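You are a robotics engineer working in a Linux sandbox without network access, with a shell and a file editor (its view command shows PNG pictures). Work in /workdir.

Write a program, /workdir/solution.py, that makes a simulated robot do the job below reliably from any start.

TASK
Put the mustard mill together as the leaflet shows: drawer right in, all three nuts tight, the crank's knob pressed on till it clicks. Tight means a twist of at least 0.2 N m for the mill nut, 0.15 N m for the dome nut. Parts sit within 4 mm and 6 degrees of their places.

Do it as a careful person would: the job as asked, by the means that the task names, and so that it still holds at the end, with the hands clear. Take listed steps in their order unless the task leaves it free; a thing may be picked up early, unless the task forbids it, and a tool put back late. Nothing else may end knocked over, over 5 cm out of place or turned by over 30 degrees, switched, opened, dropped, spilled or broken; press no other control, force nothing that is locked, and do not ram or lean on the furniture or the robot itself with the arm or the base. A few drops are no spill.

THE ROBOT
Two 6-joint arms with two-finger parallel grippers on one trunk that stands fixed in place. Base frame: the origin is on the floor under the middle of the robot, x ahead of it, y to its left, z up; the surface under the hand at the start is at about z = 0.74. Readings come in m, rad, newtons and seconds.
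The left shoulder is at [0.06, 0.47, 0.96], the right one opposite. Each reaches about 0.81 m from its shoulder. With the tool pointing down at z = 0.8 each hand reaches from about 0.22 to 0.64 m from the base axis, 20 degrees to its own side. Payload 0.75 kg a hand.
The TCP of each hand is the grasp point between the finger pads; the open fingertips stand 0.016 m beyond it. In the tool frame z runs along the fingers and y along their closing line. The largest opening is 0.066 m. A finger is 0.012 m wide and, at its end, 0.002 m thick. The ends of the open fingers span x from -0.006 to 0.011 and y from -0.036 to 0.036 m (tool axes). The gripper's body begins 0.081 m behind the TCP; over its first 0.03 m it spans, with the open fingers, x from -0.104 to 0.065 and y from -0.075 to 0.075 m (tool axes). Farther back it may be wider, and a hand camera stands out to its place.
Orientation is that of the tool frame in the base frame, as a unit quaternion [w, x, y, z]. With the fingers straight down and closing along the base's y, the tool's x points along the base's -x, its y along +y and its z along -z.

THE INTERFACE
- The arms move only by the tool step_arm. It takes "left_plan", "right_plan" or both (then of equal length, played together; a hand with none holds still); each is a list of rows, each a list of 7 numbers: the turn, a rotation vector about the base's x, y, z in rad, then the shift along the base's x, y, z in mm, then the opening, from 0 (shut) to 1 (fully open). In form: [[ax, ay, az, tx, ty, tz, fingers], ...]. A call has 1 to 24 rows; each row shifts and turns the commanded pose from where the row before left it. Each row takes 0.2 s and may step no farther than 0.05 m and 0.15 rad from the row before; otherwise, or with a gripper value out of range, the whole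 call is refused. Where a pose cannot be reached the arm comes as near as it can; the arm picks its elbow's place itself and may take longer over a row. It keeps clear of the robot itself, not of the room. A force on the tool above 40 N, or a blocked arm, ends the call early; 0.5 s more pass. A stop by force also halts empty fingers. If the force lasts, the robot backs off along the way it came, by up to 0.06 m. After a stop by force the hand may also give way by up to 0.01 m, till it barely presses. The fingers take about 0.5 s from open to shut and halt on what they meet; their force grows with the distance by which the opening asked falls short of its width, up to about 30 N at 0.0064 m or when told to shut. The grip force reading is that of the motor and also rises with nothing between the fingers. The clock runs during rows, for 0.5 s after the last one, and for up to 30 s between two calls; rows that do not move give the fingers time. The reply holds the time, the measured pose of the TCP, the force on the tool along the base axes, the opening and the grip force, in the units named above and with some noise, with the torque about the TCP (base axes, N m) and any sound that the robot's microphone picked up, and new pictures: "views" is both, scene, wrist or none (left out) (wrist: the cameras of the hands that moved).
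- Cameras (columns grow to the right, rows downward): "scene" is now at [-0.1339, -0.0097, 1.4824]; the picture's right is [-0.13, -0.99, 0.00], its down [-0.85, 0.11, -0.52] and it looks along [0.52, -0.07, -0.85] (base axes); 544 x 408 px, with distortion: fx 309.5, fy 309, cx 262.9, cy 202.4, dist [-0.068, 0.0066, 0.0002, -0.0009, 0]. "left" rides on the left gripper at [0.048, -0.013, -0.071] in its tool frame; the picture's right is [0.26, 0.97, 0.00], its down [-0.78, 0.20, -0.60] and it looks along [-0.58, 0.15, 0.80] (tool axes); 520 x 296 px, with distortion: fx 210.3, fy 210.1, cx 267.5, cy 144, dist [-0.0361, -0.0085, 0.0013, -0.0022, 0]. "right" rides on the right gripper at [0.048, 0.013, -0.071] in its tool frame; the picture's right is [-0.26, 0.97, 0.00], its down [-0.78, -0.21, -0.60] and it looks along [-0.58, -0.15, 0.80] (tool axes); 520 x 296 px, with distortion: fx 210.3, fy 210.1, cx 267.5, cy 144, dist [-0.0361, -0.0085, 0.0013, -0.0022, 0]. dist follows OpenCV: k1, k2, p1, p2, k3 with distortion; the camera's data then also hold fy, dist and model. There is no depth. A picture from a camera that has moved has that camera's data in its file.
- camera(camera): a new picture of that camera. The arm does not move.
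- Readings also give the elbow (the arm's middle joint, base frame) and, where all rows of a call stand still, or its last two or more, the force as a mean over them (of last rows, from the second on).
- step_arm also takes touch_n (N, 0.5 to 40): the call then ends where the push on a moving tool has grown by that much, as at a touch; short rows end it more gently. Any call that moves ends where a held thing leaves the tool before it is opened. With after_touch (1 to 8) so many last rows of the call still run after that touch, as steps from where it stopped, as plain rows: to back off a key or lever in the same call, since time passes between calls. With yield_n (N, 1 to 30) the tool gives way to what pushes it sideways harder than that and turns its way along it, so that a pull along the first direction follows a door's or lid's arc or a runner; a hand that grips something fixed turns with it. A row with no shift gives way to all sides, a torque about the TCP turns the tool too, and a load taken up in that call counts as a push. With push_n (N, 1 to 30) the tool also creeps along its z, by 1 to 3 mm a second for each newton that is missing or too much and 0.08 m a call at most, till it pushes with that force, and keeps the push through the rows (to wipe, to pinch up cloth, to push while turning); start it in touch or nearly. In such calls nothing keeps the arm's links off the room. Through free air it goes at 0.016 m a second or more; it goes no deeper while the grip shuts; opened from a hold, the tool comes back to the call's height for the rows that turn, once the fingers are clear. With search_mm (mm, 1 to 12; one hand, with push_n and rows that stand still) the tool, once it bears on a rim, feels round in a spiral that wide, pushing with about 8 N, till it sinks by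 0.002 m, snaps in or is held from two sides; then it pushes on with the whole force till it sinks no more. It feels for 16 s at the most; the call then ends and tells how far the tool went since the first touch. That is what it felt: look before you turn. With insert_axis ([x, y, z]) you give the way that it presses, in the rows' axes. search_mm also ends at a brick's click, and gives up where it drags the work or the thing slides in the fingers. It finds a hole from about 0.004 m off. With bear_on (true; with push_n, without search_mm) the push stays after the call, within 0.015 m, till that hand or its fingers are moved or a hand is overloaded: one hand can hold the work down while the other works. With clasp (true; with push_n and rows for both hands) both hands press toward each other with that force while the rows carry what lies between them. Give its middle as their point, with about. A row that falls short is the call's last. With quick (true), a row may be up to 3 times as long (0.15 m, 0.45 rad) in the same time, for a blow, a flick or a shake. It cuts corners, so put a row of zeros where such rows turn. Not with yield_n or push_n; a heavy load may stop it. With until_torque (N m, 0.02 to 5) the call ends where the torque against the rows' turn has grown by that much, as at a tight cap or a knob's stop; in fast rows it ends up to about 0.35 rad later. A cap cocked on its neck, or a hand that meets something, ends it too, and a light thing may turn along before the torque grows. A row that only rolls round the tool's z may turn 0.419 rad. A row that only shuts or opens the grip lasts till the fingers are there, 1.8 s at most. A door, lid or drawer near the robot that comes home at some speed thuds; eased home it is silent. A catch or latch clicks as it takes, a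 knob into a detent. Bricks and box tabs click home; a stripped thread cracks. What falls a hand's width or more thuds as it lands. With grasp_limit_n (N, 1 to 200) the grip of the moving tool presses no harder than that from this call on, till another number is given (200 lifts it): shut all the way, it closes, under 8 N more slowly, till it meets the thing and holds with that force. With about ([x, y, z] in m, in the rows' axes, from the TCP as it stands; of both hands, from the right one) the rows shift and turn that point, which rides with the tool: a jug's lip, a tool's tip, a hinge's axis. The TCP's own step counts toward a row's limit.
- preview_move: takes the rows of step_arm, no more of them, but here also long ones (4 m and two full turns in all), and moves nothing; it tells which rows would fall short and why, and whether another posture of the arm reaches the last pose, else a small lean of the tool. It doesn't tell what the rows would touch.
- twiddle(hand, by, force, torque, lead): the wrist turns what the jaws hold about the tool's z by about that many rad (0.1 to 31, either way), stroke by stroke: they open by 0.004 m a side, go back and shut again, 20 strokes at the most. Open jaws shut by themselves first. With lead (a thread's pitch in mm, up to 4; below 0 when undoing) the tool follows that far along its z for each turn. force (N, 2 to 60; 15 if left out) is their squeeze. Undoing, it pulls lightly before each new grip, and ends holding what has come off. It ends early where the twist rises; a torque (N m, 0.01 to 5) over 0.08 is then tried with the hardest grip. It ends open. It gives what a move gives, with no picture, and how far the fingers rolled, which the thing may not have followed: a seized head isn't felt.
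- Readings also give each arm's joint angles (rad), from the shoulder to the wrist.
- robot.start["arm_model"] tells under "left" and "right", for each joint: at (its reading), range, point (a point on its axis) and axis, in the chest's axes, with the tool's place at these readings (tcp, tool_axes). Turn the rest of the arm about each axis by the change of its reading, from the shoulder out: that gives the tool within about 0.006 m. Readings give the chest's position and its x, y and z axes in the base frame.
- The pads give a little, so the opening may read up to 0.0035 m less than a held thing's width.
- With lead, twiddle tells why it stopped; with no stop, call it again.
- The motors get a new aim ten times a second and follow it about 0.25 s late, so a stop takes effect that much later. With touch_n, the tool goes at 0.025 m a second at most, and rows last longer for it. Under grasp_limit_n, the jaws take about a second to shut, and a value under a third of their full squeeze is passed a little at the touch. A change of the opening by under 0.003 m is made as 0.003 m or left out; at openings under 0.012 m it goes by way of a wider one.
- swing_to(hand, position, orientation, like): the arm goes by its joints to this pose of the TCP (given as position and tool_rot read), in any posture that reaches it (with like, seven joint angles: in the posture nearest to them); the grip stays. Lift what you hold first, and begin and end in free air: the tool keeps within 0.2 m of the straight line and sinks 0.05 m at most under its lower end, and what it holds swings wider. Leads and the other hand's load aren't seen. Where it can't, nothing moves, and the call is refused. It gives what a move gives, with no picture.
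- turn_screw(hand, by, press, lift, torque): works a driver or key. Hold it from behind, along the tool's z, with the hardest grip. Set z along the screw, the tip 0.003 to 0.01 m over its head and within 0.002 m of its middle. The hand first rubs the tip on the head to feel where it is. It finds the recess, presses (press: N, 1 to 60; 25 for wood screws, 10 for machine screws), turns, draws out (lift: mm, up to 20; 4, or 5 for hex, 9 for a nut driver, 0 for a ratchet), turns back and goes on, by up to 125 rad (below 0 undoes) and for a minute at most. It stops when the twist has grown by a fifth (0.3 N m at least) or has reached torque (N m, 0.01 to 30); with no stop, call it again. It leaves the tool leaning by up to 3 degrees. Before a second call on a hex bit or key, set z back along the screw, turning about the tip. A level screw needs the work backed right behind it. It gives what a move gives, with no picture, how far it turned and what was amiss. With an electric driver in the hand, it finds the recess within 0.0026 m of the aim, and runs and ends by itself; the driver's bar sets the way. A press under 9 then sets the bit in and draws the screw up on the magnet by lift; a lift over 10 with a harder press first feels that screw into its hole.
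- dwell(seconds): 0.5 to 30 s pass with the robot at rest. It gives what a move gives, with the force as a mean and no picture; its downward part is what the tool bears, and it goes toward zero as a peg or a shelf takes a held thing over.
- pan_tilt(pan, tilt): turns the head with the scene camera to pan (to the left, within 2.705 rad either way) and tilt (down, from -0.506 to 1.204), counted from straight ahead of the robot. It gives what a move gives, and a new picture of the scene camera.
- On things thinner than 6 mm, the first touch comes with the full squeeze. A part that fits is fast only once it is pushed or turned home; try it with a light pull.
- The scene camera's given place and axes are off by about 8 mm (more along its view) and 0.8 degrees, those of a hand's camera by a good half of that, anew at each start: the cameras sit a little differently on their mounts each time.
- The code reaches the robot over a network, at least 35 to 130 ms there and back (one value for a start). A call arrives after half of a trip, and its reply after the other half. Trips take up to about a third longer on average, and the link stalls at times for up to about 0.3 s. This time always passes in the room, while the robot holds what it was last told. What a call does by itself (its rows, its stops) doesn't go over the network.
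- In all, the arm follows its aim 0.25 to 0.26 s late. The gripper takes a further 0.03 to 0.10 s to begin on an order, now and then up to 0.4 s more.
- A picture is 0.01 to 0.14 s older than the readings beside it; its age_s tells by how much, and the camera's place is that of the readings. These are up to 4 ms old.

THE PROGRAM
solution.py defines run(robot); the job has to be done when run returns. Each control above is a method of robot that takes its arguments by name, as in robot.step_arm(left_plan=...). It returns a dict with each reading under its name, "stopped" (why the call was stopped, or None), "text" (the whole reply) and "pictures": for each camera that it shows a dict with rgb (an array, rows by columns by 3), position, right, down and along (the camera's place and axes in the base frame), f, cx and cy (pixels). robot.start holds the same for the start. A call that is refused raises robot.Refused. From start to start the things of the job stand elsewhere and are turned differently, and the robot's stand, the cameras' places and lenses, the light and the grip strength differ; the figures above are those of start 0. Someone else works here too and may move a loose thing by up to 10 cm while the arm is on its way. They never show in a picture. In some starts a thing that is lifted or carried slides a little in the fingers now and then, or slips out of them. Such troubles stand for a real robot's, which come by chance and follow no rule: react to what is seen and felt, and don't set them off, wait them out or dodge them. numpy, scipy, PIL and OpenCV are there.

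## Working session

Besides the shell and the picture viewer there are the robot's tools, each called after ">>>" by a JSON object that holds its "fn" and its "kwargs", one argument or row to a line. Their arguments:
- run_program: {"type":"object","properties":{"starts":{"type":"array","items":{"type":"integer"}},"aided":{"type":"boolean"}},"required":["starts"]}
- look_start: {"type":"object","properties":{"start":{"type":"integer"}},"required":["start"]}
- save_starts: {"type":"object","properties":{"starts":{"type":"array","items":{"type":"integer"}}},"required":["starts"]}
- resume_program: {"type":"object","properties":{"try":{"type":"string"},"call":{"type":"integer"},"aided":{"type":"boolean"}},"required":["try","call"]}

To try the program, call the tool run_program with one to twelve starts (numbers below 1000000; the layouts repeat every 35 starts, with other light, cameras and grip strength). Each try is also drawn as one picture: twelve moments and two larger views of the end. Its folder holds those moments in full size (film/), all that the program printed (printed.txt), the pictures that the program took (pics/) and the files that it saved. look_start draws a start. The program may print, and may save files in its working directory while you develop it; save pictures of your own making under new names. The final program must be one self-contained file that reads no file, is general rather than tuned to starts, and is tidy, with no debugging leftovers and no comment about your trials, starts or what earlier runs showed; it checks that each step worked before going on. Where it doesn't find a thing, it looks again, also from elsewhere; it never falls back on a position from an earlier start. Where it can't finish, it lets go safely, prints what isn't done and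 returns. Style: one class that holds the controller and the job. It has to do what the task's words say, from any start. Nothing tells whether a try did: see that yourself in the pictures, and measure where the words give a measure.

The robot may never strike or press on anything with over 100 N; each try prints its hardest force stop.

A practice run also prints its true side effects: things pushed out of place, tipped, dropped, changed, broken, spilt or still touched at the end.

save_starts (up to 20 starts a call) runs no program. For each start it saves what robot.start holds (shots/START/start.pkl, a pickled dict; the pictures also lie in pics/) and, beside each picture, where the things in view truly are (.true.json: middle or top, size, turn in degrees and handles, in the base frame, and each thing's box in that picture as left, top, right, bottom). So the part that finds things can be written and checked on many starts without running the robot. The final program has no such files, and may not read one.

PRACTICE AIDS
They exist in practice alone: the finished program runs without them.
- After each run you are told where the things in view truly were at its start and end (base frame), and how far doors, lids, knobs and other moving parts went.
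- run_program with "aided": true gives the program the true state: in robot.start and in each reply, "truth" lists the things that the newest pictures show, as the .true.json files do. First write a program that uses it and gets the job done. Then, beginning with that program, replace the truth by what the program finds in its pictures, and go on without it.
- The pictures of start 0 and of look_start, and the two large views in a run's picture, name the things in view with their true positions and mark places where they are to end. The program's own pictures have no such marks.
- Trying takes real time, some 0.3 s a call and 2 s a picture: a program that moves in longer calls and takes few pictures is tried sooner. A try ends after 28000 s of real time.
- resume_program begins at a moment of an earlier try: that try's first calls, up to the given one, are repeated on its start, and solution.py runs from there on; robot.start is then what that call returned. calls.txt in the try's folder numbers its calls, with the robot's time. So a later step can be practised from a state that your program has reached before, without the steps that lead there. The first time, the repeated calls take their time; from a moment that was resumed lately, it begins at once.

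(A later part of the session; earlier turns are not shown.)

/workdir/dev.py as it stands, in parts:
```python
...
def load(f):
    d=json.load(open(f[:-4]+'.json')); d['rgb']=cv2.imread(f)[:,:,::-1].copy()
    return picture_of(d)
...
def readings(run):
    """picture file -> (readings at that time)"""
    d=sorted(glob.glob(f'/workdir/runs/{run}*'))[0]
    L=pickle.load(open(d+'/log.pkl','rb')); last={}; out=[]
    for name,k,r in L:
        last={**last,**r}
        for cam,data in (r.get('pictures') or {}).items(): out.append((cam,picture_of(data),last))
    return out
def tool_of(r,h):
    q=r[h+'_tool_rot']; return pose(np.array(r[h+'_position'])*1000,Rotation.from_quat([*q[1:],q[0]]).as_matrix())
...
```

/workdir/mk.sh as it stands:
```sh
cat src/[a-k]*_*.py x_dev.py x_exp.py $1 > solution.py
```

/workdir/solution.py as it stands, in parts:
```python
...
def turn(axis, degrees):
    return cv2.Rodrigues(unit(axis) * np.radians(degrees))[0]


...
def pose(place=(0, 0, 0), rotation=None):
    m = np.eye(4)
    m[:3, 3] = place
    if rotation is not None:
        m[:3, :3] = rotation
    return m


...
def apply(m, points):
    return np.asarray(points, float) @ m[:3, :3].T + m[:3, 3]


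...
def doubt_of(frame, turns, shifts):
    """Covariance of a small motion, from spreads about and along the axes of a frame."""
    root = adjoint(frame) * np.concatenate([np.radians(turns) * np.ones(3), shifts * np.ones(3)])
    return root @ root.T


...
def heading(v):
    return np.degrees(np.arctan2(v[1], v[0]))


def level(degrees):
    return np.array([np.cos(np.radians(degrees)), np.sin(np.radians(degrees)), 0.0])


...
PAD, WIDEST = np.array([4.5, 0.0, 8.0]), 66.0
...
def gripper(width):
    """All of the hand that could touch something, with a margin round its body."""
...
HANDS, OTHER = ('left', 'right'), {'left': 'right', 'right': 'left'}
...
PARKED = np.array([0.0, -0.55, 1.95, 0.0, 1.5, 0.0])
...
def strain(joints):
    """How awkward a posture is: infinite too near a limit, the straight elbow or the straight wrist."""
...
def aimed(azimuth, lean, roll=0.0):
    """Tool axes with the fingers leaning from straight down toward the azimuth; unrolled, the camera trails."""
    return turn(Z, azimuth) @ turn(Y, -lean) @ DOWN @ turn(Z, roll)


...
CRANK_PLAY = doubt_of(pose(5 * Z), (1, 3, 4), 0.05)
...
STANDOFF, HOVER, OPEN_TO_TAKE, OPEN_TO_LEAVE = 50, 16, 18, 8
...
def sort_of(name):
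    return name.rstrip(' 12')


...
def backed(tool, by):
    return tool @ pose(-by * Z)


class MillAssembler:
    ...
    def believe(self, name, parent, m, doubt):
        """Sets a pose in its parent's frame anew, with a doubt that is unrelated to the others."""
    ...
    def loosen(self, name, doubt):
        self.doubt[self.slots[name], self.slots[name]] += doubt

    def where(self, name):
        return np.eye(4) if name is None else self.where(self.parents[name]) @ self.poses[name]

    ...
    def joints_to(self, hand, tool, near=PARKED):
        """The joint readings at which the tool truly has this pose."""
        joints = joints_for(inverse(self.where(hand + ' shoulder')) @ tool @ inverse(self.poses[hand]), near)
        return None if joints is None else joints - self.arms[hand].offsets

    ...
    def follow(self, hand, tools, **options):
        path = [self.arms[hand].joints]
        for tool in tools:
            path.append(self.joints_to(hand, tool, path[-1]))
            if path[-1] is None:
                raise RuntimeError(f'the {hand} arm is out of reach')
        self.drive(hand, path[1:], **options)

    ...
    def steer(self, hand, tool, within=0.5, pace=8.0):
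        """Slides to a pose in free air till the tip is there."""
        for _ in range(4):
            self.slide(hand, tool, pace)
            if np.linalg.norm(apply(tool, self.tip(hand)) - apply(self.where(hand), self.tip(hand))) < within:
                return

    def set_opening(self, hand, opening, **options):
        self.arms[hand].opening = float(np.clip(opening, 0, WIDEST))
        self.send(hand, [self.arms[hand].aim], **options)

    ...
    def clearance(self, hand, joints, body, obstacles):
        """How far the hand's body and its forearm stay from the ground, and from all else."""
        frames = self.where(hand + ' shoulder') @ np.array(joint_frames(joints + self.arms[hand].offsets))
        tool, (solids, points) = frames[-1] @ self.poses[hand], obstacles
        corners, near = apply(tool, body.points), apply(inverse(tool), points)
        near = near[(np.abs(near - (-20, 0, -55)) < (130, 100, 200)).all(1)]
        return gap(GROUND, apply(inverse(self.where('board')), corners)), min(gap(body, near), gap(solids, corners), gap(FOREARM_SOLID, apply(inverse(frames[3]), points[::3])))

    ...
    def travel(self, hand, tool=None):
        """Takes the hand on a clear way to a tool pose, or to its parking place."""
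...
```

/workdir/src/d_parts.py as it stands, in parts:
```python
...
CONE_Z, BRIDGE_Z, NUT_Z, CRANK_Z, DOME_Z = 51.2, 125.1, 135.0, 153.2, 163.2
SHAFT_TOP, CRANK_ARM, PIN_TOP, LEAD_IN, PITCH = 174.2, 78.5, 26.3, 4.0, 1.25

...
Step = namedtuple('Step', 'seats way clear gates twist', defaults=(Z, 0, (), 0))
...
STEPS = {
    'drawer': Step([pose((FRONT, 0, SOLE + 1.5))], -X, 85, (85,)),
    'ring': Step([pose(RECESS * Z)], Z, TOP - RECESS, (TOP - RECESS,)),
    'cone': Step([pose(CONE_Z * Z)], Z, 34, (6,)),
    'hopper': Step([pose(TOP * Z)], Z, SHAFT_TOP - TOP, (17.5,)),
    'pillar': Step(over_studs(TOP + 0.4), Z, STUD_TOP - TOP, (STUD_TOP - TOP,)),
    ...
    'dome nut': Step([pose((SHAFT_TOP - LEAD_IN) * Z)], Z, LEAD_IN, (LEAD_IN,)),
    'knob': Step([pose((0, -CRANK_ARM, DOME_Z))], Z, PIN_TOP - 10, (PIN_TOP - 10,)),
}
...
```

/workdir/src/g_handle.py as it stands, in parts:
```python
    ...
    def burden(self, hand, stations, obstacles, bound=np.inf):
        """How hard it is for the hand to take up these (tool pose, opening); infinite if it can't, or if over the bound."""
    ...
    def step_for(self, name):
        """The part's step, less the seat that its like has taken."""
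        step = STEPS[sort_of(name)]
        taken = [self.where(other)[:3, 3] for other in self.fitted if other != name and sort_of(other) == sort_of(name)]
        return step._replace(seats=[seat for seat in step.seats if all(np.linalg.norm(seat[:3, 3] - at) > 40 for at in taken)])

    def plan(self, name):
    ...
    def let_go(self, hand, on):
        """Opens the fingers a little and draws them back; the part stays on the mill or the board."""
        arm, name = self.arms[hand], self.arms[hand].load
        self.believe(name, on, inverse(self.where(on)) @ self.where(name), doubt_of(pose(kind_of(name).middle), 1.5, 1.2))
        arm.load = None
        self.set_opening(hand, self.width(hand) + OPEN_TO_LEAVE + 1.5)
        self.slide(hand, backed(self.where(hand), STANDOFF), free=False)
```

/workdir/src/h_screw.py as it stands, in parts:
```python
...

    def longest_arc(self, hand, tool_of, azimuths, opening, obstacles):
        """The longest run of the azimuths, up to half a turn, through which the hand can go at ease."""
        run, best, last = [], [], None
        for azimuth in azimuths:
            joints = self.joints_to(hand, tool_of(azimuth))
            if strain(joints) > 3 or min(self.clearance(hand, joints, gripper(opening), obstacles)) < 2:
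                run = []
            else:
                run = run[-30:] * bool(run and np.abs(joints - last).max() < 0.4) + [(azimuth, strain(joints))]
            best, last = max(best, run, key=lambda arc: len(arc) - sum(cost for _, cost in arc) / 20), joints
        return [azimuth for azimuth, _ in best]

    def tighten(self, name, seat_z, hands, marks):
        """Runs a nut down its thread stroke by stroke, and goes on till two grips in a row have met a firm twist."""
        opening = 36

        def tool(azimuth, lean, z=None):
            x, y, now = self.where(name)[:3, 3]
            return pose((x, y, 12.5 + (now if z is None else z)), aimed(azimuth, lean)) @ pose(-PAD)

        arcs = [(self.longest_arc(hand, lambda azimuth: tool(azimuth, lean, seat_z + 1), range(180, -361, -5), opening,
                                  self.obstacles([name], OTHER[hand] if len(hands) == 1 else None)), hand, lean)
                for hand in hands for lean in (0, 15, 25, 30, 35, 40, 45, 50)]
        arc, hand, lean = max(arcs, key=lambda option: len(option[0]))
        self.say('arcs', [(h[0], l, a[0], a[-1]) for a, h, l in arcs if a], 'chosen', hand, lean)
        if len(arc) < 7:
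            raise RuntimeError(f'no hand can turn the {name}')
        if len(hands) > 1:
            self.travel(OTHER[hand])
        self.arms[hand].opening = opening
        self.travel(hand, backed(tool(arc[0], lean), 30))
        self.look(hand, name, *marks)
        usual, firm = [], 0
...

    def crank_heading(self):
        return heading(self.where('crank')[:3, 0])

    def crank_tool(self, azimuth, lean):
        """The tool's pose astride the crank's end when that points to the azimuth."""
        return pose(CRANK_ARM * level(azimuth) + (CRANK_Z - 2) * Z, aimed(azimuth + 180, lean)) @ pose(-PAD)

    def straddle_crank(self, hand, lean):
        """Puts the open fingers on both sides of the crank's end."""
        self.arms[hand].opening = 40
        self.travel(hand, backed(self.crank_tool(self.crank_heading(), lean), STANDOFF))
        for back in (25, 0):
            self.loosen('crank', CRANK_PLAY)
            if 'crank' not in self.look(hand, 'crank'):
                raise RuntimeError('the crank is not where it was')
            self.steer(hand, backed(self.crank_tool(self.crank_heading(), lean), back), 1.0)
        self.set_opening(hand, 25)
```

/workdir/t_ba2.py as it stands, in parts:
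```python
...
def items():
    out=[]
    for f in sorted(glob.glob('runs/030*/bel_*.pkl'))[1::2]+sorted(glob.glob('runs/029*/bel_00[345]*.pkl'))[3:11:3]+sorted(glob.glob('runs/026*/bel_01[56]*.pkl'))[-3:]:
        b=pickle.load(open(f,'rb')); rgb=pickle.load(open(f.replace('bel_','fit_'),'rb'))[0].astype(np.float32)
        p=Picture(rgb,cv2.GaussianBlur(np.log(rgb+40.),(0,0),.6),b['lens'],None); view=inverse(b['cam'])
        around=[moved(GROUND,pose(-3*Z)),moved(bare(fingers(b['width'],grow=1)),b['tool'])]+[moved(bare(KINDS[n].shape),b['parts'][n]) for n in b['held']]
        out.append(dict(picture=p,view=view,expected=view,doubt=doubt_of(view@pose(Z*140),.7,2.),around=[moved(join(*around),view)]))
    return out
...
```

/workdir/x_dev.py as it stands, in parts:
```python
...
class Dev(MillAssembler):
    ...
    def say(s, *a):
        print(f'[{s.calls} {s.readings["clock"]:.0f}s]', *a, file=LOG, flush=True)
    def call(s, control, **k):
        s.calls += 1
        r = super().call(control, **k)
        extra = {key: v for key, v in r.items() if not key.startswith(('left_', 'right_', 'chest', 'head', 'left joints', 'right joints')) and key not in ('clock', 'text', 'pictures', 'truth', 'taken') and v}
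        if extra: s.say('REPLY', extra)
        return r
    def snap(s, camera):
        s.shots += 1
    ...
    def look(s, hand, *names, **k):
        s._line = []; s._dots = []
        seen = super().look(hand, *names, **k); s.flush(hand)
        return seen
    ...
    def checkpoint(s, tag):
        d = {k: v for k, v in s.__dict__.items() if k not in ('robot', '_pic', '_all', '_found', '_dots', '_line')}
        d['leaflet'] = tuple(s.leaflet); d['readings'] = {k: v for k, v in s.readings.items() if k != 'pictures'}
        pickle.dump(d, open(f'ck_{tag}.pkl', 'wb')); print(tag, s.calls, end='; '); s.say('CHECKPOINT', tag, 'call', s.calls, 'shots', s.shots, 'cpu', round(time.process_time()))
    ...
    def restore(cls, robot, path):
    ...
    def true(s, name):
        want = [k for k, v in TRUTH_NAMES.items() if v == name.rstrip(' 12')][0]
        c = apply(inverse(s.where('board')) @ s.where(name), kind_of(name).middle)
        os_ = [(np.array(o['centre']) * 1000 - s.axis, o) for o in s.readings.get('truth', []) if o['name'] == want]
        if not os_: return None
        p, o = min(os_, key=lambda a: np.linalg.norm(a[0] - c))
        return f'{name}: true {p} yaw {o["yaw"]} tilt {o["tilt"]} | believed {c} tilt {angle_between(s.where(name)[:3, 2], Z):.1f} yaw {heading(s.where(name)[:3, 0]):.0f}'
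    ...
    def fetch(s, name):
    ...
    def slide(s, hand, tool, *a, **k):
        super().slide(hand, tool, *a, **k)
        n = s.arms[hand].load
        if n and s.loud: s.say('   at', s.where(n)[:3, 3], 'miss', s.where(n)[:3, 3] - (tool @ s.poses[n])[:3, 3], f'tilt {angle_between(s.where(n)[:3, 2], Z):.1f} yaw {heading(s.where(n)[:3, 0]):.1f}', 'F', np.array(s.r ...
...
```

```bash
cd /workdir && ls runs | tail -3 && grep -v 'look ' runs/032_start4/log.txt | sed 's/  */ /g; s/\[ /[/g' | cut -c1-230 | head -70
```

```text
031_start4
031_start8
032_start4
[2 622s] crank: true [-34. 21. 161.] yaw 149.0 tilt 9 | believed [-33.3 21.4 161.7] tilt 9.3 yaw 148
[15 644s] crank: true [-34. 21. 161.] yaw 149.0 tilt 9 | believed [-34. 20.6 162. ] tilt 8.7 yaw 149
[15 644s] CHECKPOINT straddle call 15 shots 113 cpu 2
[15 644s] arcs [('r', 35, -290, -300), ('r', 40, 80, 55), ('r', 45, 85, 50), ('r', 50, 90, 45)] chosen right 50
[23 657s] STROKE 0 gap 7.39 [10] w 24.8 [14.4 11. -1.6]
[25 658s] dome nut: true [0. 0. 179.] yaw 30.0 tilt 0 | believed [0.3 0.4 179.9] tilt 0.0 yaw -0 crank: true [-33. 22. 161.] yaw 147.0 tilt 9 
[34 669s] STROKE 1 gap 7.34 [8] w 25.4 [13.5 11.5 -2.1]
[36 670s] dome nut: true [0. 1. 179.] yaw -15.0 tilt 0 | believed [0.5 0.5 179.8] tilt 0.0 yaw -0 crank: true [-33. 22. 161.] yaw 148.0 tilt 9 
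[46 681s] STROKE 2 gap 7.24 [14] w 24.8 [13.9 10.7 -3.2]
[48 682s] dome nut: true [1. 1. 179.] yaw -60.0 tilt 0 | believed [0.7 0.6 179.6] tilt 0.1 yaw -0 crank: true [-33. 22. 161.] yaw 148.0 tilt 9 
[57 692s] STROKE 3 gap 7.06 [10] w 25.2 [16. 12.7 -1.3]
[59 694s] dome nut: true [1. 1. 178.] yaw -104.0 tilt 0 | believed [1. 0.8 179.4] tilt 0.1 yaw -0 crank: true [-32. 22. 161.] yaw 147.0 tilt 9 
[68 704s] STROKE 4 gap 6.93 [15] w 24.8 [13.8 11.6 -2.4]
[70 704s] dome nut: true [0. 1. 178.] yaw -149.0 tilt 0 | believed [0.9 0.9 179.4] tilt 0.1 yaw 0 crank: true [-33. 22. 160.] yaw 147.0 tilt 11 
[79 715s] STROKE 5 gap 6.77 [9] w 25.2 [12.9 10.3 -0.5]
[81 716s] dome nut: true [0. 1. 178.] yaw 166.0 tilt 0 | believed [0.8 0.9 179.2] tilt 0.1 yaw 0 crank: true [-33. 22. 160.] yaw 147.0 tilt 11 
[87 724s] STROKE 6 gap 6.72 [7] w 24.8 [13.3 11. 0. ]
[89 725s] dome nut: true [0. 1. 178.] yaw 121.0 tilt 0 | believed [0.7 0.9 179.1] tilt 0.1 yaw 0 crank: true [-33. 22. 159.] yaw 147.0 tilt 12 
[96 734s] STROKE 7 gap 6.66 [8] w 25.2 [14.8 11. 0.3]
[98 735s] dome nut: true [0. 0. 178.] yaw 76.0 tilt 0 | believed [0.6 0.7 179. ] tilt 0.1 yaw 0 crank: true [-33. 22. 159.] yaw 147.0 tilt 12 
[108 746s] STROKE 8 gap 6.49 [7] w 24.6 [14.9 10.6 -4.3]
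[110 747s] dome nut: true [0. 0. 178.] yaw 30.0 tilt 0 | believed [0.6 0.7 178.9] tilt 0.1 yaw 0 crank: true [-33. 22. 159.] yaw 146.0 tilt 13 
[119 757s] STROKE 9 gap 6.36 [10] w 25.4 [14.9 10.6 -1.1]
[121 758s] dome nut: true [0. 0. 178.] yaw -14.0 tilt 0 | believed [0.6 0.7 178.7] tilt 0.1 yaw 0 crank: true [-33. 23. 159.] yaw 146.0 tilt 13 
[130 768s] STROKE 10 gap 6.13 [14] w 24.8 [14.1 10.6 -1.3]
[132 770s] dome nut: true [1. 1. 178.] yaw -59.0 tilt 0 | believed [0.7 0.6 178.5] tilt 0.1 yaw 0 crank: true [-32. 22. 159.] yaw 146.0 tilt 13 
[142 781s] STROKE 11 gap 6.14 [10] w 25.2 [16. 11.6 -3. ]
[144 783s] dome nut: true [0. 0. 177.] yaw -102.0 tilt 0 | believed [0.9 0.6 178.5] tilt 0.1 yaw 0 crank: true [-33. 22. 159.] yaw 146.0 tilt 13 
[156 796s] STROKE 12 gap 5.96 [8] w 24.8 [15.4 12.2 -1.1]
[158 797s] dome nut: true [0. 0. 177.] yaw -147.0 tilt 0 | believed [0.9 0.6 178.4] tilt 0.1 yaw 0 crank: true [-33. 22. 159.] yaw 146.0 tilt 13 
[167 807s] STROKE 13 gap 5.82 [10] w 25.2 [15.9 11.9 -3.1]
[169 808s] dome nut: true [1. 0. 177.] yaw 170.0 tilt 0 | believed [1. 0.4 178.2] tilt 0.1 yaw 0 crank: true [-33. 22. 159.] yaw 147.0 tilt 12 
[178 818s] STROKE 14 gap 5.76 [11] w 25.0 [13.7 10. 0. ]
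[180 819s] dome nut: true [1. 0. 177.] yaw 124.0 tilt 0 | believed [0.9 0.4 178.2] tilt 0.2 yaw 0 crank: true [-33. 22. 159.] yaw 147.0 tilt 12 
[187 828s] STROKE 15 gap 5.66 [13] w 25.2 [13.3 10.4 -0.1]
[189 830s] dome nut: true [1. 0. 177.] yaw 79.0 tilt 0 | believed [0.9 0.3 178. ] tilt 0.2 yaw 0 crank: true [-33. 22. 159.] yaw 147.0 tilt 12 
[199 841s] STROKE 16 gap 5.54 [8] w 25.0 [12.1 9.2 0.1]
[201 843s] dome nut: true [1. 0. 177.] yaw 35.0 tilt 0 | believed [1. 0.3 177.9] tilt 0.2 yaw 0 crank: true [-32. 22. 160.] yaw 147.0 tilt 12 
[213 855s] STROKE 17 gap 5.47 [6] w 25.2 [13.2 11.5 -3.3]
[215 856s] dome nut: true [1. 0. 177.] yaw -10.0 tilt 0 | believed [1. 0.3 177.8] tilt 0.2 yaw 0 crank: true [-33. 21. 160.] yaw 147.0 tilt 11 
[224 866s] STROKE 18 gap 5.25 [9] w 24.8 [13.2 9.4 -0.1]
[226 868s] dome nut: true [1. 0. 177.] yaw -57.0 tilt 0 | believed [1. 0.2 177.5] tilt 0.2 yaw 0 crank: true [-33. 21. 160.] yaw 147.0 tilt 11 
[234 878s] STROKE 19 gap 4.99 [6] w 25.2 [14.6 11.1 -3.1]
[236 879s] dome nut: true [1. 0. 176.] yaw -102.0 tilt 0 | believed [1. 0.2 177.3] tilt 0.2 yaw 0 crank: true [-32. 22. 160.] yaw 147.0 tilt 11 
[247 891s] STROKE 20 gap 4.86 [11] w 24.8 [12.7 10.3 -1. ]
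[249 892s] dome nut: true [1. 0. 176.] yaw -147.0 tilt 0 | believed [1. 0.3 177.2] tilt 0.2 yaw 0 crank: true [-32. 22. 160.] yaw 147.0 tilt 11 
[255 900s] STROKE 21 gap 4.75 [9] w 25.2 [14.6 11.6 -2.6]
[257 902s] dome nut: true [1. 0. 176.] yaw 168.0 tilt 0 | believed [1.1 0.4 177.1] tilt 0.2 yaw 0 crank: true [-32. 22. 160.] yaw 147.0 tilt 10 
[268 914s] STROKE 22 gap 4.69 [6] w 24.8 [13.4 10.1 0.6]
[270 915s] dome nut: true [1. 0. 176.] yaw 124.0 tilt 0 | believed [1.2 0.4 176.9] tilt 0.2 yaw 0 crank: true [-32. 22. 160.] yaw 146.0 tilt 10 
[276 923s] STROKE 23 gap 4.50 [6] w 25.2 [14. 10.4 -0.5]
[278 925s] dome nut: true [1. 0. 176.] yaw 79.0 tilt 0 | believed [1.1 0.3 176.8] tilt 0.2 yaw 0 crank: true [-32. 22. 161.] yaw 147.0 tilt 9 
[284 933s] STROKE 24 gap 4.30 [5] w 25.0 [14.4 11. -2.3]
[286 934s] dome nut: true [1. 0. 176.] yaw 34.0 tilt 0 | believed [1.2 0.4 176.6] tilt 0.2 yaw 0 crank: true [-32. 22. 161.] yaw 147.0 tilt 9 
[292 942s] STROKE 25 gap 4.12 [9] w 25.2 [13.4 10.4 -2.1]
[294 944s] dome nut: true [1. 0. 176.] yaw -10.0 tilt 0 | believed [1.3 0.5 176.4] tilt 0.2 yaw 0 crank: true [-32. 22. 161.] yaw 147.0 tilt 9 
[304 955s] STROKE 26 gap 3.93 [14] w 25.0 [15. 11.1 -4. ]
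[306 956s] dome nut: true [1. 0. 176.] yaw -56.0 tilt 0 | believed [1.3 0.4 176.2] tilt 0.2 yaw 0 crank: true [-32. 22. 161.] yaw 147.0 tilt 8 
[315 966s] STROKE 27 gap 3.76 [12] w 25.2 [14.7 11.4 -0.6]
[317 968s] dome nut: true [0. 0. 175.] yaw -98.0 tilt 0 | believed [1.5 0.4 176.2] tilt 0.2 yaw 0 crank: true [-33. 21. 161.] yaw 146.0 tilt 8 
[326 978s] STROKE 28 gap 3.59 [9] w 25.0 [14.2 11.4 -2.8]
[328 980s] dome nut: true [0. 0. 175.] yaw -143.0 tilt 0 | believed [1.2 0.2 176. ] tilt 0.2 yaw 0 crank: true [-32. 21. 162.] yaw 146.0 tilt 7 
[334 987s] STROKE 29 gap 3.44 [11] w 25.2 [14.3 11. 0. ]
[336 989s] dome nut: true [0. 0. 175.] yaw 174.0 tilt 0 | believed [1.2 0.2 176.1] tilt 0.2 yaw 0 crank: true [-32. 21. 162.] yaw 146.0 tilt 7 
[345 999s] STROKE 30 gap 3.52 [11] w 25.2 [14.2 11.1 0.3]
[347 1001s] dome nut: true [1. 0. 175.] yaw 129.0 tilt 0 | believed [1.2 0.1 176. ] tilt 0.2 yaw 0 crank: true [-32. 21. 162.] yaw 146.0 tilt 7 
[357 1012s] STROKE 31 gap 3.49 [11] w 24.8 [13.7 10. -1.7]
[359 1014s] dome nut: true [1. 0. 175.] yaw 88.0 tilt 0 | believed [1.2 0.1 176.1] tilt 0.2 yaw 0 crank: true [-32. 22. 162.] yaw 147.0 tilt 6 
[371 1026s] STROKE 32 gap 3.44 [12] w 25.2 [14.9 11.3 -0.8]
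[373 1028s] dome nut: true [1. 0. 175.] yaw 45.0 tilt 0 | believed [1.2 0.2 175.9] tilt 0.2 yaw 0 crank: true [-32. 22. 162.] yaw 147.0 tilt 6 
```

```bash
cd /workdir && grep -v 'look ' runs/032_start4/log.txt | sed 's/  */ /g; s/\[ /[/g; s/dome nut: //; s/believed/b/' | cut -c1-150 | tail -n +71; grep 'look ' runs/032_start4/log.txt | tail -4
```

```text
[382 1038s] STROKE 33 gap 3.25 [12] w 24.8 [12.5 10. -0.3]
[384 1040s] true [1. 0. 175.] yaw 1.0 tilt 0 | b [1.2 0.3 175.7] tilt 0.2 yaw 0 crank: true [-32. 22. 163.] yaw 147.0 tilt 6 
[392 1050s] STROKE 34 gap 3.15 [11] w 25.2 [13.9 10.4 0.1]
[394 1052s] true [1. 0. 175.] yaw -43.0 tilt 0 | b [1.2 0.5 175.6] tilt 0.2 yaw 0 crank: true [-32. 22. 163.] yaw 147.0 tilt 5 
[401 1060s] STROKE 35 gap 3.09 [13] w 24.8 [13.8 11.4 0.7]
[403 1062s] true [1. 0. 174.] yaw -88.0 tilt 0 | b [1.2 0.5 175.6] tilt 0.2 yaw 0 crank: true [-32. 21. 163.] yaw 147.0 tilt 5 
[412 1072s] STROKE 36 gap 2.96 [6] w 25.2 [14.2 11.2 -1. ]
[414 1074s] true [0. 0. 174.] yaw -132.0 tilt 0 | b [1. 0.4 175.2] tilt 0.2 yaw 0 crank: true [-33. 21. 163.] yaw 147.0 tilt 5 
[420 1082s] STROKE 37 gap 2.67 [9] w 24.8 [15.5 11.2 0.2]
[422 1083s] true [0. 0. 174.] yaw -177.0 tilt 0 | b [0.8 0.4 175.1] tilt 0.2 yaw 0 crank: true [-33. 22. 164.] yaw 146.0 tilt 4 
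[428 1091s] STROKE 38 gap 2.53 [10] w 25.2 [12.4 9.4 -0.2]
[430 1093s] true [0. 0. 174.] yaw 140.0 tilt 0 | b [0.8 0.4 175. ] tilt 0.3 yaw 0 crank: true [-32. 21. 164.] yaw 147.0 tilt 4 
[439 1103s] STROKE 39 gap 2.51 [11] w 24.8 [13.9 10.4 -0.1]
[441 1105s] true [1. 0. 174.] yaw 95.0 tilt 0 | b [0.9 0.3 175.1] tilt 0.3 yaw 0 crank: true [-32. 21. 164.] yaw 147.0 tilt 3 
[451 1116s] STROKE 40 gap 2.56 [10] w 25.2 [13.6 10.6 -0.1]
[453 1117s] true [1. 0. 174.] yaw 52.0 tilt 0 | b [1. 0.2 175. ] tilt 0.3 yaw 0 crank: true [-32. 21. 164.] yaw 147.0 tilt 3 
[464 1129s] STROKE 41 gap 2.42 [10] w 25.2 [14.9 11.9 -0.5]
[466 1131s] true [1. 0. 174.] yaw 7.0 tilt 0 | b [1.2 0.2 175.2] tilt 0.3 yaw 0 crank: true [-32. 21. 164.] yaw 147.0 tilt 3 
[476 1142s] STROKE 42 gap 2.54 [7] w 25.2 [14.4 11.1 0.3]
[478 1144s] true [0. 0. 174.] yaw -37.0 tilt 0 | b [1.3 0.2 175. ] tilt 0.3 yaw 0 crank: true [-33. 21. 165.] yaw 148.0 tilt 2 
[486 1153s] STROKE 43 gap 2.36 [10] w 25.2 [13.5 11.5 0.3]
[488 1154s] true [1. 0. 173.] yaw -81.0 tilt 0 | b [1.3 0.2 174.6] tilt 0.3 yaw 0 crank: true [-32. 21. 165.] yaw 147.0 tilt 2 
[499 1167s] STROKE 44 gap 2.09 [10] w 24.8 [14.3 11. -2.2]
[501 1167s] true [1. 0. 173.] yaw -122.0 tilt 0 | b [1.2 0.3 174.5] tilt 0.3 yaw 0 crank: true [-32. 21. 165.] yaw 148.0 tilt 2 
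[507 1175s] STROKE 45 gap 1.96 [7] w 25.2 [14.3 11.5 0. ]
[509 1176s] true [1. 0. 173.] yaw -167.0 tilt 0 | b [1.3 0.2 174.3] tilt 0.3 yaw 0 crank: true [-32. 21. 165.] yaw 148.0 tilt 1 
[519 1186s] STROKE 46 gap 1.74 [17 15 17 11 11] w 24.8 [13.6 10.4 -0.4]
[521 1188s] true [1. 0. 173.] yaw 149.0 tilt 0 | b [1.3 0.3 174.2] tilt 0.3 yaw 0 crank: true [-32. 21. 165.] yaw 147.0 tilt 1 
[534 1200s] STROKE 47 gap 1.68 [26 28] w 25.4 [19.3 11.7 -4.8]
[536 1201s] true [1. 0. 173.] yaw 129.0 tilt 0 | b [1.3 0.1 174.1] tilt 0.3 yaw 0 crank: true [-31. 21. 165.] yaw 147.0 tilt 1 
[549 1212s] STROKE 48 gap 1.50 [20 19 18 16 8] w 25.0 [14.7 11.1 -0.3]
[551 1214s] true [1. 0. 173.] yaw 86.0 tilt 0 | b [1.2 0.3 174. ] tilt 0.3 yaw 0 crank: true [-32. 21. 166.] yaw 147.0 tilt 0 
[564 1226s] STROKE 49 gap 1.50 [24 20 23 20 27] w 25.4 [13.7 9.4 -1.1]
[566 1228s] true [1. 0. 173.] yaw 47.0 tilt 0 | b [1.1 0.4 174. ] tilt 0.3 yaw 0 crank: true [-30. 23. 166.] yaw 143.0 tilt 0 
[576 1238s] STROKE 50 gap 1.45 [51 49] w 25.0 [14.4 8.8 -1.4]
[578 1240s] true [0. 0. 173.] yaw 43.0 tilt 0 | b [0.8 0.2 173.8] tilt 0.3 yaw 0 crank: true [-32. 23. 166.] yaw 145.0 tilt 0 
[588 1249s] STROKE 51 gap 1.27 [50 44] w 25.2 [17.5 10.5 -0.7]
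[590 1250s] true [0. 0. 173.] yaw 43.0 tilt 0 | b [0.6 0.1 173.8] tilt 0.3 yaw 0 crank: true [-31. 23. 166.] yaw 145.0 tilt 0 
[591 1253s] CHECKPOINT tight call 591 shots 218 cpu 25
[569 1232s] look r right 0.93/126 0.0mm 0.0d; mill 0.71/136 0.6mm 0.1d; dome nut 0.78/57 0.1mm 0.0d; crank! 0.31/164 0.8mm 0.6d
[578 1240s] look r right 0.94/138 0.0mm 0.0d; mill 0.71/149 1.1mm 0.4d; dome nut 0.85/54 0.2mm 0.0d; crank! 0.32/174 0.5mm 0.1d
[581 1242s] look r right 0.96/126 0.1mm 0.0d; mill 0.67/128 0.6mm 0.4d; dome nut 0.83/57 0.5mm 0.0d; crank! 0.30/160 0.4mm 0.2d
[590 1250s] look r right 0.94/138 0.0mm 0.0d; mill 0.74/127 0.9mm 0.0d; dome nut 0.80/54 0.5mm 0.1d; crank! 0.34/171 0.8mm 0.3d
```

```bash
cd /workdir && python - <<'EOF'
p='src/h_screw.py'; s=open(p).read()
old=s[s.index("    def longest_arc("):s.index("    def tighten(")]
new='''    def easy_run(self, hand, tools, opening, obstacles):
        """Through how many of the tool poses, from the first on, the hand can go at ease; less a little for the strain."""
        joints, count = self.joints_to(hand, tools[0]), 0
        for tool in tools:
            joints = self.joints_to(hand, tool, PARKED if joints is None else joints)
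            if strain(joints) > 3 or min(self.clearance(hand, joints, gripper(opening), obstacles)) < 2:
                break
            count += 1 - strain(joints) / 3 / len(tools)
        return count

    def longest_arc(self, hand, tool_of, opening, obstacles):
        """The longest clockwise run of azimuths, up to half a turn, through which the hand can go at ease."""
        best, start = np.zeros(0), 180
        while start > -180:
            azimuths = start - 5 * np.arange(31)
            count = int(np.ceil(self.easy_run(hand, [tool_of(azimuth) for azimuth in azimuths], opening, obstacles)))
            best, start = max(best, azimuths[:count], key=len), start - 5 * (count + 1)
        return best

'''
s=s.replace(old,new)
s=s.replace("tool(azimuth, lean, seat_z + 1), range(180, -361, -5), opening,","tool(azimuth, lean, seat_z + 1), opening,")
s=s.replace("for a, h, l in arcs if a]","for a, h, l in arcs if len(a)]")
s=s[:s.index("    def crank_heading(")]+'''    def crank_heading(self):
        return heading(self.where('crank')[:3, 0]) % 360

    def lead_crank(self, goal, hands):
        """Turns the crank toward an azimuth, as far as one of the hands can, with the open fingers astride its end; gives that hand."""
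        def tool(azimuth, lean, skew):
            return pose(CRANK_ARM * level(azimuth) + (CRANK_Z - 2) * Z, aimed(azimuth + 180 + skew, lean)) @ pose(-PAD)

        def way():
            return np.linspace(self.crank_heading(), goal, int(abs(goal - self.crank_heading()) / 4) + 2)

        obstacles = self.obstacles(but=['crank', 'knob'])
        runs = {(hand, lean, skew): self.easy_run(hand, [backed(tool(way()[0], lean, skew), STANDOFF)] + [
            tool(azimuth, lean, skew) for azimuth in way()], 40, obstacles) - abs(skew) / 200 - abs(lean - 58) / 100
            for hand in hands for lean in (45, 58, 70) for skew in (-30, -15, 0, 15, 30)}
        hand, *slant = best = max(runs, key=runs.get)
        self.say('LEAD', best, runs[best], len(way()))
        if runs[best] < 1:
            raise RuntimeError('no hand can turn the crank')
        end = way()[min(round(runs[best] - 0.6), len(way())) - 1]
        self.travel(OTHER[hand])
        self.arms[hand].opening = 40
        self.travel(hand, backed(tool(self.crank_heading(), *slant), STANDOFF))
        for back in (25, 0):
            self.loosen('crank', CRANK_PLAY)
            if 'crank' not in self.look(hand, 'crank'):
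                raise RuntimeError('the crank is not where it was')
            self.steer(hand, backed(tool(self.crank_heading(), *slant), back), 1.0)
        self.set_opening(hand, 25)
        goal, start = end, self.crank_heading()
        self.follow(hand, [tool(azimuth, *slant) for azimuth in way()], free=False)
        self.poses['crank'] = pose(rotation=turn(Z, end - start)) @ self.poses['crank']
        self.loosen('crank', CRANK_PLAY)
        self.look(hand, 'crank')
        return hand

    def draw_back(self, hand, opening):
        self.set_opening(hand, opening)
        self.slide(hand, backed(self.where(hand), STANDOFF), free=False)

    def press_knob(self):
        """Presses on the knob with the shut fingertips, harder and harder till it clicks."""
        def tool(azimuth, lean, above):
            top = self.where('knob')[:3, 3] + (KNOB_TOP + above) * Z
            return pose(top, aimed(azimuth, lean)) @ pose((-PAD[0] - 5 * (lean > 0), 0, -15))

        obstacles, options = self.obstacles(but=['knob']), []
        for hand, lean, azimuth in itertools.product(HANDS, (0, 15, 25, 35, 45), range(0, 360, 15)):
            options.append((self.burden(hand, [(tool(azimuth, lean, above), 0) for above in (-8, 25)], obstacles) + lean / 10, hand, azimuth, lean))
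        cost, hand, *slant = min(options)
        self.say('PRESS', cost, hand, slant)
        self.travel(OTHER[hand])
        self.arms[hand].opening = WIDEST
        self.travel(hand, tool(*slant, 25))
        self.look(hand, 'crank', 'knob')
        self.set_opening(hand, 0)
        self.steer(hand, tool(*slant, 5), 0.7)
        self.slide(hand, tool(*slant, -1), 3, free=False)
        for force in range(4, 37, 4):
            self.follow(hand, [tool(*slant, -1)] * 2, free=False, force=-force * Z)
            self.call('camera', camera=hand)
            self.say('force', force, np.array(self.readings[hand + '_force']), 'tip', apply(self.where(hand), (9.5, 0, 15)), self.true('knob').split('|')[0], self.true('crank').split('|')[0])
        self.slide(hand, tool(*slant, 25), free=False)
'''
open(p,'w').write(s)
p='src/d_parts.py'; s=open(p).read()
s=s.replace("SHAFT_TOP, CRANK_ARM, PIN_TOP, LEAD_IN, PITCH = 174.2, 78.5, 26.3, 4.0, 1.25","SHAFT_TOP, CRANK_ARM, PIN_TOP, KNOB_TOP, LEAD_IN, PITCH = 174.2, 78.5, 26.3, 34.0, 4.0, 1.25")
s=s.replace("'knob': Step([pose((0, -CRANK_ARM, DOME_Z))]","'knob': Step([pose((CRANK_ARM, 0, 10))]")
open(p,'w').write(s)
p='src/g_handle.py'; s=open(p).read()
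s=s.replace("""        step = STEPS[sort_of(name)]
        taken""","""        step = STEPS[sort_of(name)]
        if name == 'knob':
            return step._replace(seats=[pose(CRANK_Z * Z, turn(Z, self.crank_heading())) @ step.seats[0]])
        taken""")
open(p,'w').write(s)
p='x_dev.py'; s=open(p).read()
s=s.replace("        if extra: s.say('REPLY', extra)","        if extra: s.say('REPLY', extra)\n        if 'click' in r['text'] or 'sound' in r['text'].lower(): s.say('TEXT', [l for l in r['text'].split('\\n') if 'click' in l or 'sound' in l.lower()])")
open(p,'w').write(s)
EOF
cat > e7.py <<'EOF'
def run(robot):
    s = Dev.restore(robot, '/workdir/runs/032_start4/ck_tight.pkl'); s.loud = 1
    try:
        s.believe('crank', 'mill', pose(CRANK_Z * Z, turn(Z, s.crank_heading())), CRANK_PLAY + doubt_of(np.eye(4), 0, 0.3))
        s.draw_back('left', 40); s.look('left', 'crank'); s.say(s.true('crank'))
        for i in range(4):
            if abs(s.crank_heading() - 270) < 3: break
            h = s.lead_crank(270, HANDS); s.draw_back(h, 40); s.look(h, 'crank'); s.say(s.true('crank'))
        s.checkpoint('turned')
        c = s.fetch('knob'); s.let_go(c.hand, 'mill'); s.look(c.hand, 'knob', 'crank'); s.look(s.watcher, 'knob', 'crank'); s.say(s.true('knob'), s.true('crank'))
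        s.fitted.append('knob'); s.checkpoint('knob')
        s.press_knob()
    except Exception: traceback.print_exc(file=__import__('sys').stdout, limit=-2)
EOF
sh mk.sh e7.py && python -c "exec(open('solution.py').read())"
```

```text
(no output)
```

>>> {"fn": "resume_program", "kwargs": {
  "try": "032_start4",
  "call": 989,
  "aided": true
}}

```text
start 4: the program ran to its end; ended at 1387 s after 93 calls; force stops 0; side effects: mill knob is still touched; picture: runs/033_start4/film.png
truly, at the start (base frame, m): mill drawer middle [0.414, 0.133, 0.766], turned -90.0 degrees; grinding ring middle [0.376, -0.18, 0.761], turned -64.0 degrees; grinding cone middle [0.371, -0.066, 0.809], turned -7.0 degrees; brass hopper middle [0.599, 0.148, 0.773], turned -94.0 degrees; black pillar middle [0.616, -0.249, 0.777], turned -176.0 degrees; black pillar middle [0.6, -0.172, 0.777], turned -165.0 degrees; mill bridge middle [0.51, 0.273, 0.76], turned -90.0 degrees; red crank middle [0.36, 0.263, 0.761], turned -117.0 degrees; mill nut middle [0.51, -0.252, 0.755], turned -90.0 degrees; mill nut middle [0.542, -0.369, 0.755], turned -83.0 degrees; dome nut middle [0.459, -0.244, 0.757], turned -10.0 degrees; crank knob middle [0.373, -0.282, 0.761], turned -84.0 degrees; mill work board middle [0.49, -0.017, 0.752], turned -90.0 degrees; mill body middle [0.532, -0.017, 0.821], turned -90.0 degrees
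truly, at the end (base frame, m): mill drawer middle [0.536, -0.016, 0.778], turned -90.0 degrees; grinding ring middle [0.56, -0.018, 0.82], turned -76.0 degrees; grinding cone middle [0.56, -0.018, 0.861], turned 14.0 degrees; brass hopper middle [0.561, -0.019, 0.84], turned -75.0 degrees; black pillar middle [0.56, -0.071, 0.844], turned -171.0 degrees; black pillar middle [0.56, 0.037, 0.844], turned -75.0 degrees; mill bridge middle [0.56, -0.018, 0.878], turned -90.0 degrees; red crank middle [0.558, -0.059, 0.913], turned -93.0 degrees; mill nut middle [0.51, -0.252, 0.755], turned -90.0 degrees; mill nut middle [0.542, -0.369, 0.755], turned -83.0 degrees; dome nut middle [0.56, -0.02, 0.921], turned 165.0 degrees; crank knob middle [0.556, -0.099, 0.926], turned -148.0 degrees; mill body middle [0.532, -0.017, 0.821], turned -90.0 degrees; mill work board middle [0.49, -0.017, 0.752], turned -90.0 degrees; mustard mill leaflet middle [0.802, -0.038, 0.873], turned -88.0 degrees
turned 33; <6>knob 64; Traceback (most recent call last):
           ~~~~~~~~~~~~^^
Refused: row 1 steps farther than a row can; nothing moved
```

```bash
cd /workdir && sed 's/  */ /g; s/\[ /[/g' runs/033_start4/log.txt | cut -c1-200 | head -80
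```

```text
[3 1256s] look l left 0.90/135 0.1mm 0.0d; mill 0.65/377 1.4mm 0.5d; board 0.95/15 0.0mm 0.1d; crank 0.68/94 2.0mm 2.0d
[3 1256s] crank: true [-31. 23. 166.] yaw 145.0 tilt 0 | believed [-31.5 22.3 166.4] tilt 0.2 yaw 145
[3 1256s] LEAD ('left', 70, -30) 16.627057005867222 33
[6 1266s] look l left 0.93/148 0.2mm 0.0d; mill 0.70/327 1.3mm 0.5d; crank 0.88/110 0.4mm 1.0d
[11 1270s] look l left 0.94/148 0.3mm 0.0d; mill 0.72/370 0.5mm 0.5d; crank 0.71/115 0.5mm 0.2d
[16 1277s] look l left 0.92/146 0.1mm 0.1d; mill 0.69/526 2.3mm 0.6d; crank 0.75/103 0.6mm 0.4d
[19 1281s] look l left 0.93/148 0.2mm 0.0d; mill 0.64/398 0.7mm 0.5d; crank 0.79/118 0.5mm 0.1d
[19 1281s] crank: true [-36. -15. 166.] yaw -158.0 tilt 0 | believed [-35. -15. 166.1] tilt 0.9 yaw -156
[19 1281s] LEAD ('right', 45, 0) 18.708055307001803 18
[24 1298s] look r right 0.92/148 0.0mm 0.1d; mill 0.63/388 1.4mm 0.4d; board 0.93/21 0.4mm 0.3d; crank 0.63/121 0.9mm 1.7d
[26 1300s] look r right 0.88/148 0.1mm 0.1d; mill 0.61/339 0.2mm 0.3d; board 0.97/20 0.1mm 0.1d; crank 0.71/116 0.7mm 0.5d
[30 1308s] look r right 0.88/140 0.1mm 0.1d; mill 0.61/302 1.4mm 0.2d; crank 0.71/107 2.2mm 2.9d
[33 1313s] look r right 0.91/148 0.1mm 0.0d; mill 0.70/264 1.0mm 0.4d; board! 0.91/9 0.3mm 0.1d; crank 0.62/120 0.7mm 0.6d
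[33 1313s] crank: true [-2. -39. 166.] yaw -92.0 tilt 0 | believed [-1.7 -38.4 166.4] tilt 0.7 yaw -93
[33 1313s] CHECKPOINT turned call 33 shots 227 cpu 7
[35 1317s] look r right 0.92/145 0.1mm 0.1d; mill 0.64/85 1.7mm 0.3d; board! 0.98/5 0.1mm 0.0d
[35 1317s] sort out knob [91.2 85.2]
[36 1317s] look r right 0.92/145 0.1mm 0.1d; mill 0.64/85 0.1mm 0.1d; board! 0.98/5 0.0mm 0.0d; knob 0.90/54 1.5mm 0.5d
[36 1317s] PLAN knob right [-3.4 -78.4 163.2] cost 2.6 pick az -174 lean 0 place az 43 lean 90 0.6s
[38 1323s] look r right 0.90/148 0.2mm 0.1d; knob 0.86/88 1.5mm 0.3d
[40 1325s] look r right 0.94/148 0.1mm 0.0d; knob 0.89/105 1.0mm 0.4d
[45 1331s] at [-168.7 -265.2 43.7] miss [0.5 -0.1 0.9] tilt 89.7 yaw -160.1 F [-1. 0.2 -6.7]
[46 1331s] look r knob 0.88/92 1.0mm 0.5d
[46 1331s] width 24.8 in hand [0.4 1. 0.1 0.4 -0.1 -1.1]
[50 1347s] POST True left az -45 lean 45 back 130
[51 1347s] look l left 0.94/108 0.0mm 0.1d; mill! 0.85/7 1.1mm 0.2d; board! 0.99/4 0.2mm 0.0d; knob 0.74/27 1.5mm 0.1d
[52 1347s] look r knob 0.90/93 1.0mm 0.3d
[53 1347s] look r knob 0.90/93 0.4mm 0.1d
[54 1349s] at [-4.5 -80. 184.9] miss [-1. -1.6 -2.6] tilt 0.6 yaw 42.5 F [1.7 0.6 3.8]
[55 1349s] look l left 0.94/111 0.0mm 0.1d; mill! 0.74/8 2.0mm 0.3d; board! 0.92/3 0.9mm 0.2d; knob 0.92/27 0.3mm 0.0d
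[56 1350s] at [-3.6 -77.9 185.5] miss [-0.2 0.5 1. ] tilt 0.6 yaw 42.6 F [-8.1 -6.9 2.8]
[57 1351s] at [-3. -78.2 181.9] miss [0.4 0.2 -0.1] tilt 0.4 yaw 42.3 F [-6.9 -5.9 4.3]
[58 1352s] at [-2.7 -78.2 175.7] miss [0.7 0.3 2.2] tilt 0.5 yaw 42.3 F [-6.5 -4.7 5.6]
[58 1352s] PASSED knob 16 calls 6
[59 1353s] at [-0.8 -80.7 173.8] miss [2.6 -2.2 7.6] tilt 1.2 yaw 42.2 F [-2. -1.9 8.6]
[60 1354s] at [-3.3 -78.8 163.6] miss [0.2 -0.3 2.4] tilt 0.5 yaw 42.6 F [-1.4 -2. 4.4]
[60 1354s] in hand [0.4 0.7 -0. 0.6 -0. -2. ]
[63 1358s] look r right 0.88/146 0.4mm 0.0d; knob 0.94/62 0.7mm 0.4d; crank 0.71/97 1.8mm 0.4d
[64 1358s] look l left 0.96/139 0.0mm 0.0d; mill! 0.72/6 0.9mm 0.1d; board! 0.93/3 0.7mm 0.2d; knob 0.69/43 1.2mm 0.5d; crank 0.77/77 0.8mm 0.4d
[64 1358s] knob: true [-4. -78. 181.] yaw -147.0 tilt 0 | believed [-3.7 -78.3 181.2] tilt 0.4 yaw 43 crank: true [-2. -38. 166.] yaw -93.0 tilt 0 | believed [-2.4 -37.7 166.4] tilt 0.6 yaw -93
[64 1358s] CHECKPOINT knob call 64 shots 238 cpu 11
[64 1358s] PRESS 3.922867079008264 right [45, 25]
[68 1370s] look r right 0.94/145 0.1mm 0.1d; mill 0.70/152 1.0mm 0.2d; board! 0.97/8 0.5mm 0.2d; crank 0.80/96 0.6mm 0.2d; knob 0.65/45 1.1mm 0.2d
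[76 1378s] force 4 [16.3 11.4 3.4] tip [-2. -79.2 197.2] knob: true [-4. -82. 179.] yaw -148.0 tilt 2 crank: true [-2. -41. 165.] yaw -93.0 tilt 2 
[78 1379s] force 8 [-7.4 -6.2 6. ] tip [-2.3 -78.7 196.2] knob: true [-4. -81. 179.] yaw -148.0 tilt 1 crank: true [-2. -41. 165.] yaw -93.0 tilt 2 
[79 1380s] REPLY {'heard': 'snap'}
[80 1380s] force 12 [4.8 2.6 13. ] tip [-2.4 -79.1 195.2] knob: true [-4. -81. 178.] yaw -148.0 tilt 2 crank: true [-2. -41. 165.] yaw -93.0 tilt 2 
[82 1381s] force 16 [5.7 3.2 16.3] tip [-1.9 -79. 195.1] knob: true [-4. -81. 178.] yaw -148.0 tilt 2 crank: true [-2. -41. 165.] yaw -93.0 tilt 2 
[84 1382s] force 20 [-4.5 -5.1 14.4] tip [-1.9 -79.1 195. ] knob: true [-4. -81. 178.] yaw -148.0 tilt 2 crank: true [-2. -41. 165.] yaw -93.0 tilt 2 
[86 1383s] force 24 [-3.9 -3.9 15.9] tip [-2.3 -79.3 194.9] knob: true [-4. -82. 178.] yaw -148.0 tilt 2 crank: true [-2. -42. 165.] yaw -93.0 tilt 2 
[88 1384s] force 28 [-3. -2.5 19.6] tip [-2.7 -79.4 194.8] knob: true [-4. -82. 178.] yaw -148.0 tilt 2 crank: true [-2. -42. 165.] yaw -93.0 tilt 2 
[90 1385s] force 32 [5.6 3.3 26.1] tip [-2.7 -79.3 194.7] knob: true [-4. -82. 178.] yaw -148.0 tilt 2 crank: true [-2. -42. 165.] yaw -93.0 tilt 2 
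[92 1386s] force 36 [1.9 -0.3 26.8] tip [-2.5 -79.4 194.6] knob: true [-4. -82. 178.] yaw -148.0 tilt 2 crank: true [-2. -42. 165.] yaw -93.0 tilt 2 
```

```bash
cd /workdir && cat > t_tr.py <<'EOF'
import glob,json,numpy as np
np.set_printoptions(precision=0,suppress=True,linewidth=200)
import collections
R=collections.defaultdict(list)
for k in range(35):
    T=json.load(open(glob.glob(f'shots/{k}/pics/*scene.true.json')[0])); T=T if isinstance(T,list) else T['things']
    b=[o for o in T if o['name']=='mill body'][0]; ax=np.array([b['centre'][0]*1000+28,b['centre'][1]*1000,748])
    for o in T:
        c=np.array(o['centre'])*1000-ax; R[o['name']].append([*c,o['yaw'],o['tilt'],k])
        if 'leaflet' in o['name']:
            a=np.radians(o['yaw']); R['front'].append([c[0]-abs(210*np.cos(a))-abs(97*np.sin(a)),0,0,0,0,k])
for n,v in R.items():
    v=np.array(v); print(f'{n:22s}',len(v),v[:,:5].min(0),v[:,:5].max(0), 'tilted:',[(int(r[5]),int(r[4])) for r in v if r[4]>3 and n not in('crank knob',)][:40])
print([ (int(r[5]),r[:3].round()) for r in np.array(R['black pillar']) if r[0]>70 or r[2]<26])
EOF
python t_tr.py; python - <<'EOF'
import pickle
for k in (0,1,2,5,16,20):
    s=pickle.load(open(f'/workdir/shots/{k}/start.pkl','rb')); print({a:b for a,b in s.items() if a.startswith(('head','chest p','left_pos','right_pos'))})
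EOF
```

```text
mill drawer            35 [-189.  115.   18. -163.    0.] [-124.  197.   18.  175.    0.] tilted: []
grinding ring          35 [-204. -312.   13. -179.    0.] [  1.  57.  13. 176.   0.] tilted: []
grinding cone          35 [-207. -348.   61. -179.    0.] [ 73.  60.  61. 151.   0.] tilted: []
brass hopper           35 [   3.  146.   25. -180.    0.] [ 50. 305.  25. 174.   0.] tilted: []
black pillar           70 [   3. -305.    1. -176.    0.] [ 225. -101.   29.  176.   90.] tilted: [(0, 90), (6, 90), (30, 49)]
mill bridge            35 [-50. 290.  12. -90.   0.] [-50. 290.  12. -90.   0.] tilted: []
red crank              35 [-209.  235.   13. -179.    0.] [-97. 349.  20. 170.  23.] tilted: [(2, 6), (3, 23), (6, 6), (8, 8), (9, 15), (10, 10), (11, 11), (12, 7), (13, 6), (19, 6), (20, 6), (22, 12), (23, 8), (28, 6), (31, 6), (32, 9), (33, 17)]
mill nut               70 [-112. -352.    7. -172.    0.] [  61. -117.    7.  179.    0.] tilted: []
dome nut               35 [-218. -284.    9. -172.    0.] [-90. -91.   9. 167.   0.] tilted: []
crank knob             35 [-215. -352.   13.  -90.    0.] [ -70. -252.   17.  104.   90.] tilted: []
mill body              35 [-28.   0.  73. -90.   0.] [-28.   0.  73. -90.   0.] tilted: []
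mill work board        35 [-70.   0.   4. -90.   0.] [-70.   0.   4. -90.   0.] tilted: []
mustard mill leaflet   10 [ 212.  -85.  125. -101.    0.] [243.  69. 125. -80.   0.] tilted: []
front                  10 [104.   0.   0.   0.   0.] [132.   0.   0.   0.   0.] tilted: []
[(0, array([ 119., -275.,    1.])), (1, array([  73., -105.,   29.])), (2, array([ 179., -244.,   21.])), (3, array([ 157., -271.,   21.])), (6, array([ 119., -229.,    1.])), (7, array([  83., -262.,   29.])), (9, array([  83., -226.,   29.])), (9, array([ 192., -254.,   21.])), (11, array([ 208., -257.,   21.])), (13, array([ 189., -211.,   21.])), (14, array([  76., -237.,   29.])), (16, array([  73., -275.,   29.])), (17, array([  77., -253.,   29.])), (21, array([ 225., -266.,   21.])), (22, array([  84., -185.,   29.])), (22, array([ 151., -255.,   21.])), (26, array([  78., -109.,   29.])), (27, array([  79., -221.,   29.])), (29, array([ 136., -242.,   21.])), (30, array([ 154., -261.,   21.])), (30, array([ 108., -159.,   17.])), (33, array([  79., -147.,   29.])), (33, array([ 200., -283.,   21.]))]
{'left_position': [0.3199, 0.1518, 1.0512], 'right_position': [0.3758, -0.1808, 0.9825], 'chest position': [-0.0, 0.0002, 0.96], 'head pan, tilt': [-0.133, 1.021]}
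{'left_position': [0.3123, 0.1672, 1.07], 'right_position': [0.3295, -0.1254, 1.0295], 'chest position': [-0.0, -0.0002, 0.96], 'head pan, tilt': [-0.012, 0.785]}
{'left_position': [0.342, 0.088, 0.9811], 'right_position': [0.3813, -0.2563, 1.0499], 'chest position': [0.0, -0.0002, 0.96], 'head pan, tilt': [-0.272, 0.92]}
{'left_position': [0.3282, 0.1315, 1.0249], 'right_position': [0.3318, -0.1198, 1.0405], 'chest position': [0.0001, 0.0, 0.9599], 'head pan, tilt': [0.155, 0.993]}
{'left_position': [0.3321, 0.1219, 1.0239], 'right_position': [0.3482, -0.2301, 1.0676], 'chest position': [0.0, -0.0001, 0.9601], 'head pan, tilt': [-0.065, 0.983]}
{'left_position': [0.2889, 0.0133, 1.0582], 'right_position': [0.3875, -0.3184, 1.0608], 'chest position': [0.0001, -0.0003, 0.9602], 'head pan, tilt': [-0.113, 1.04]}
```

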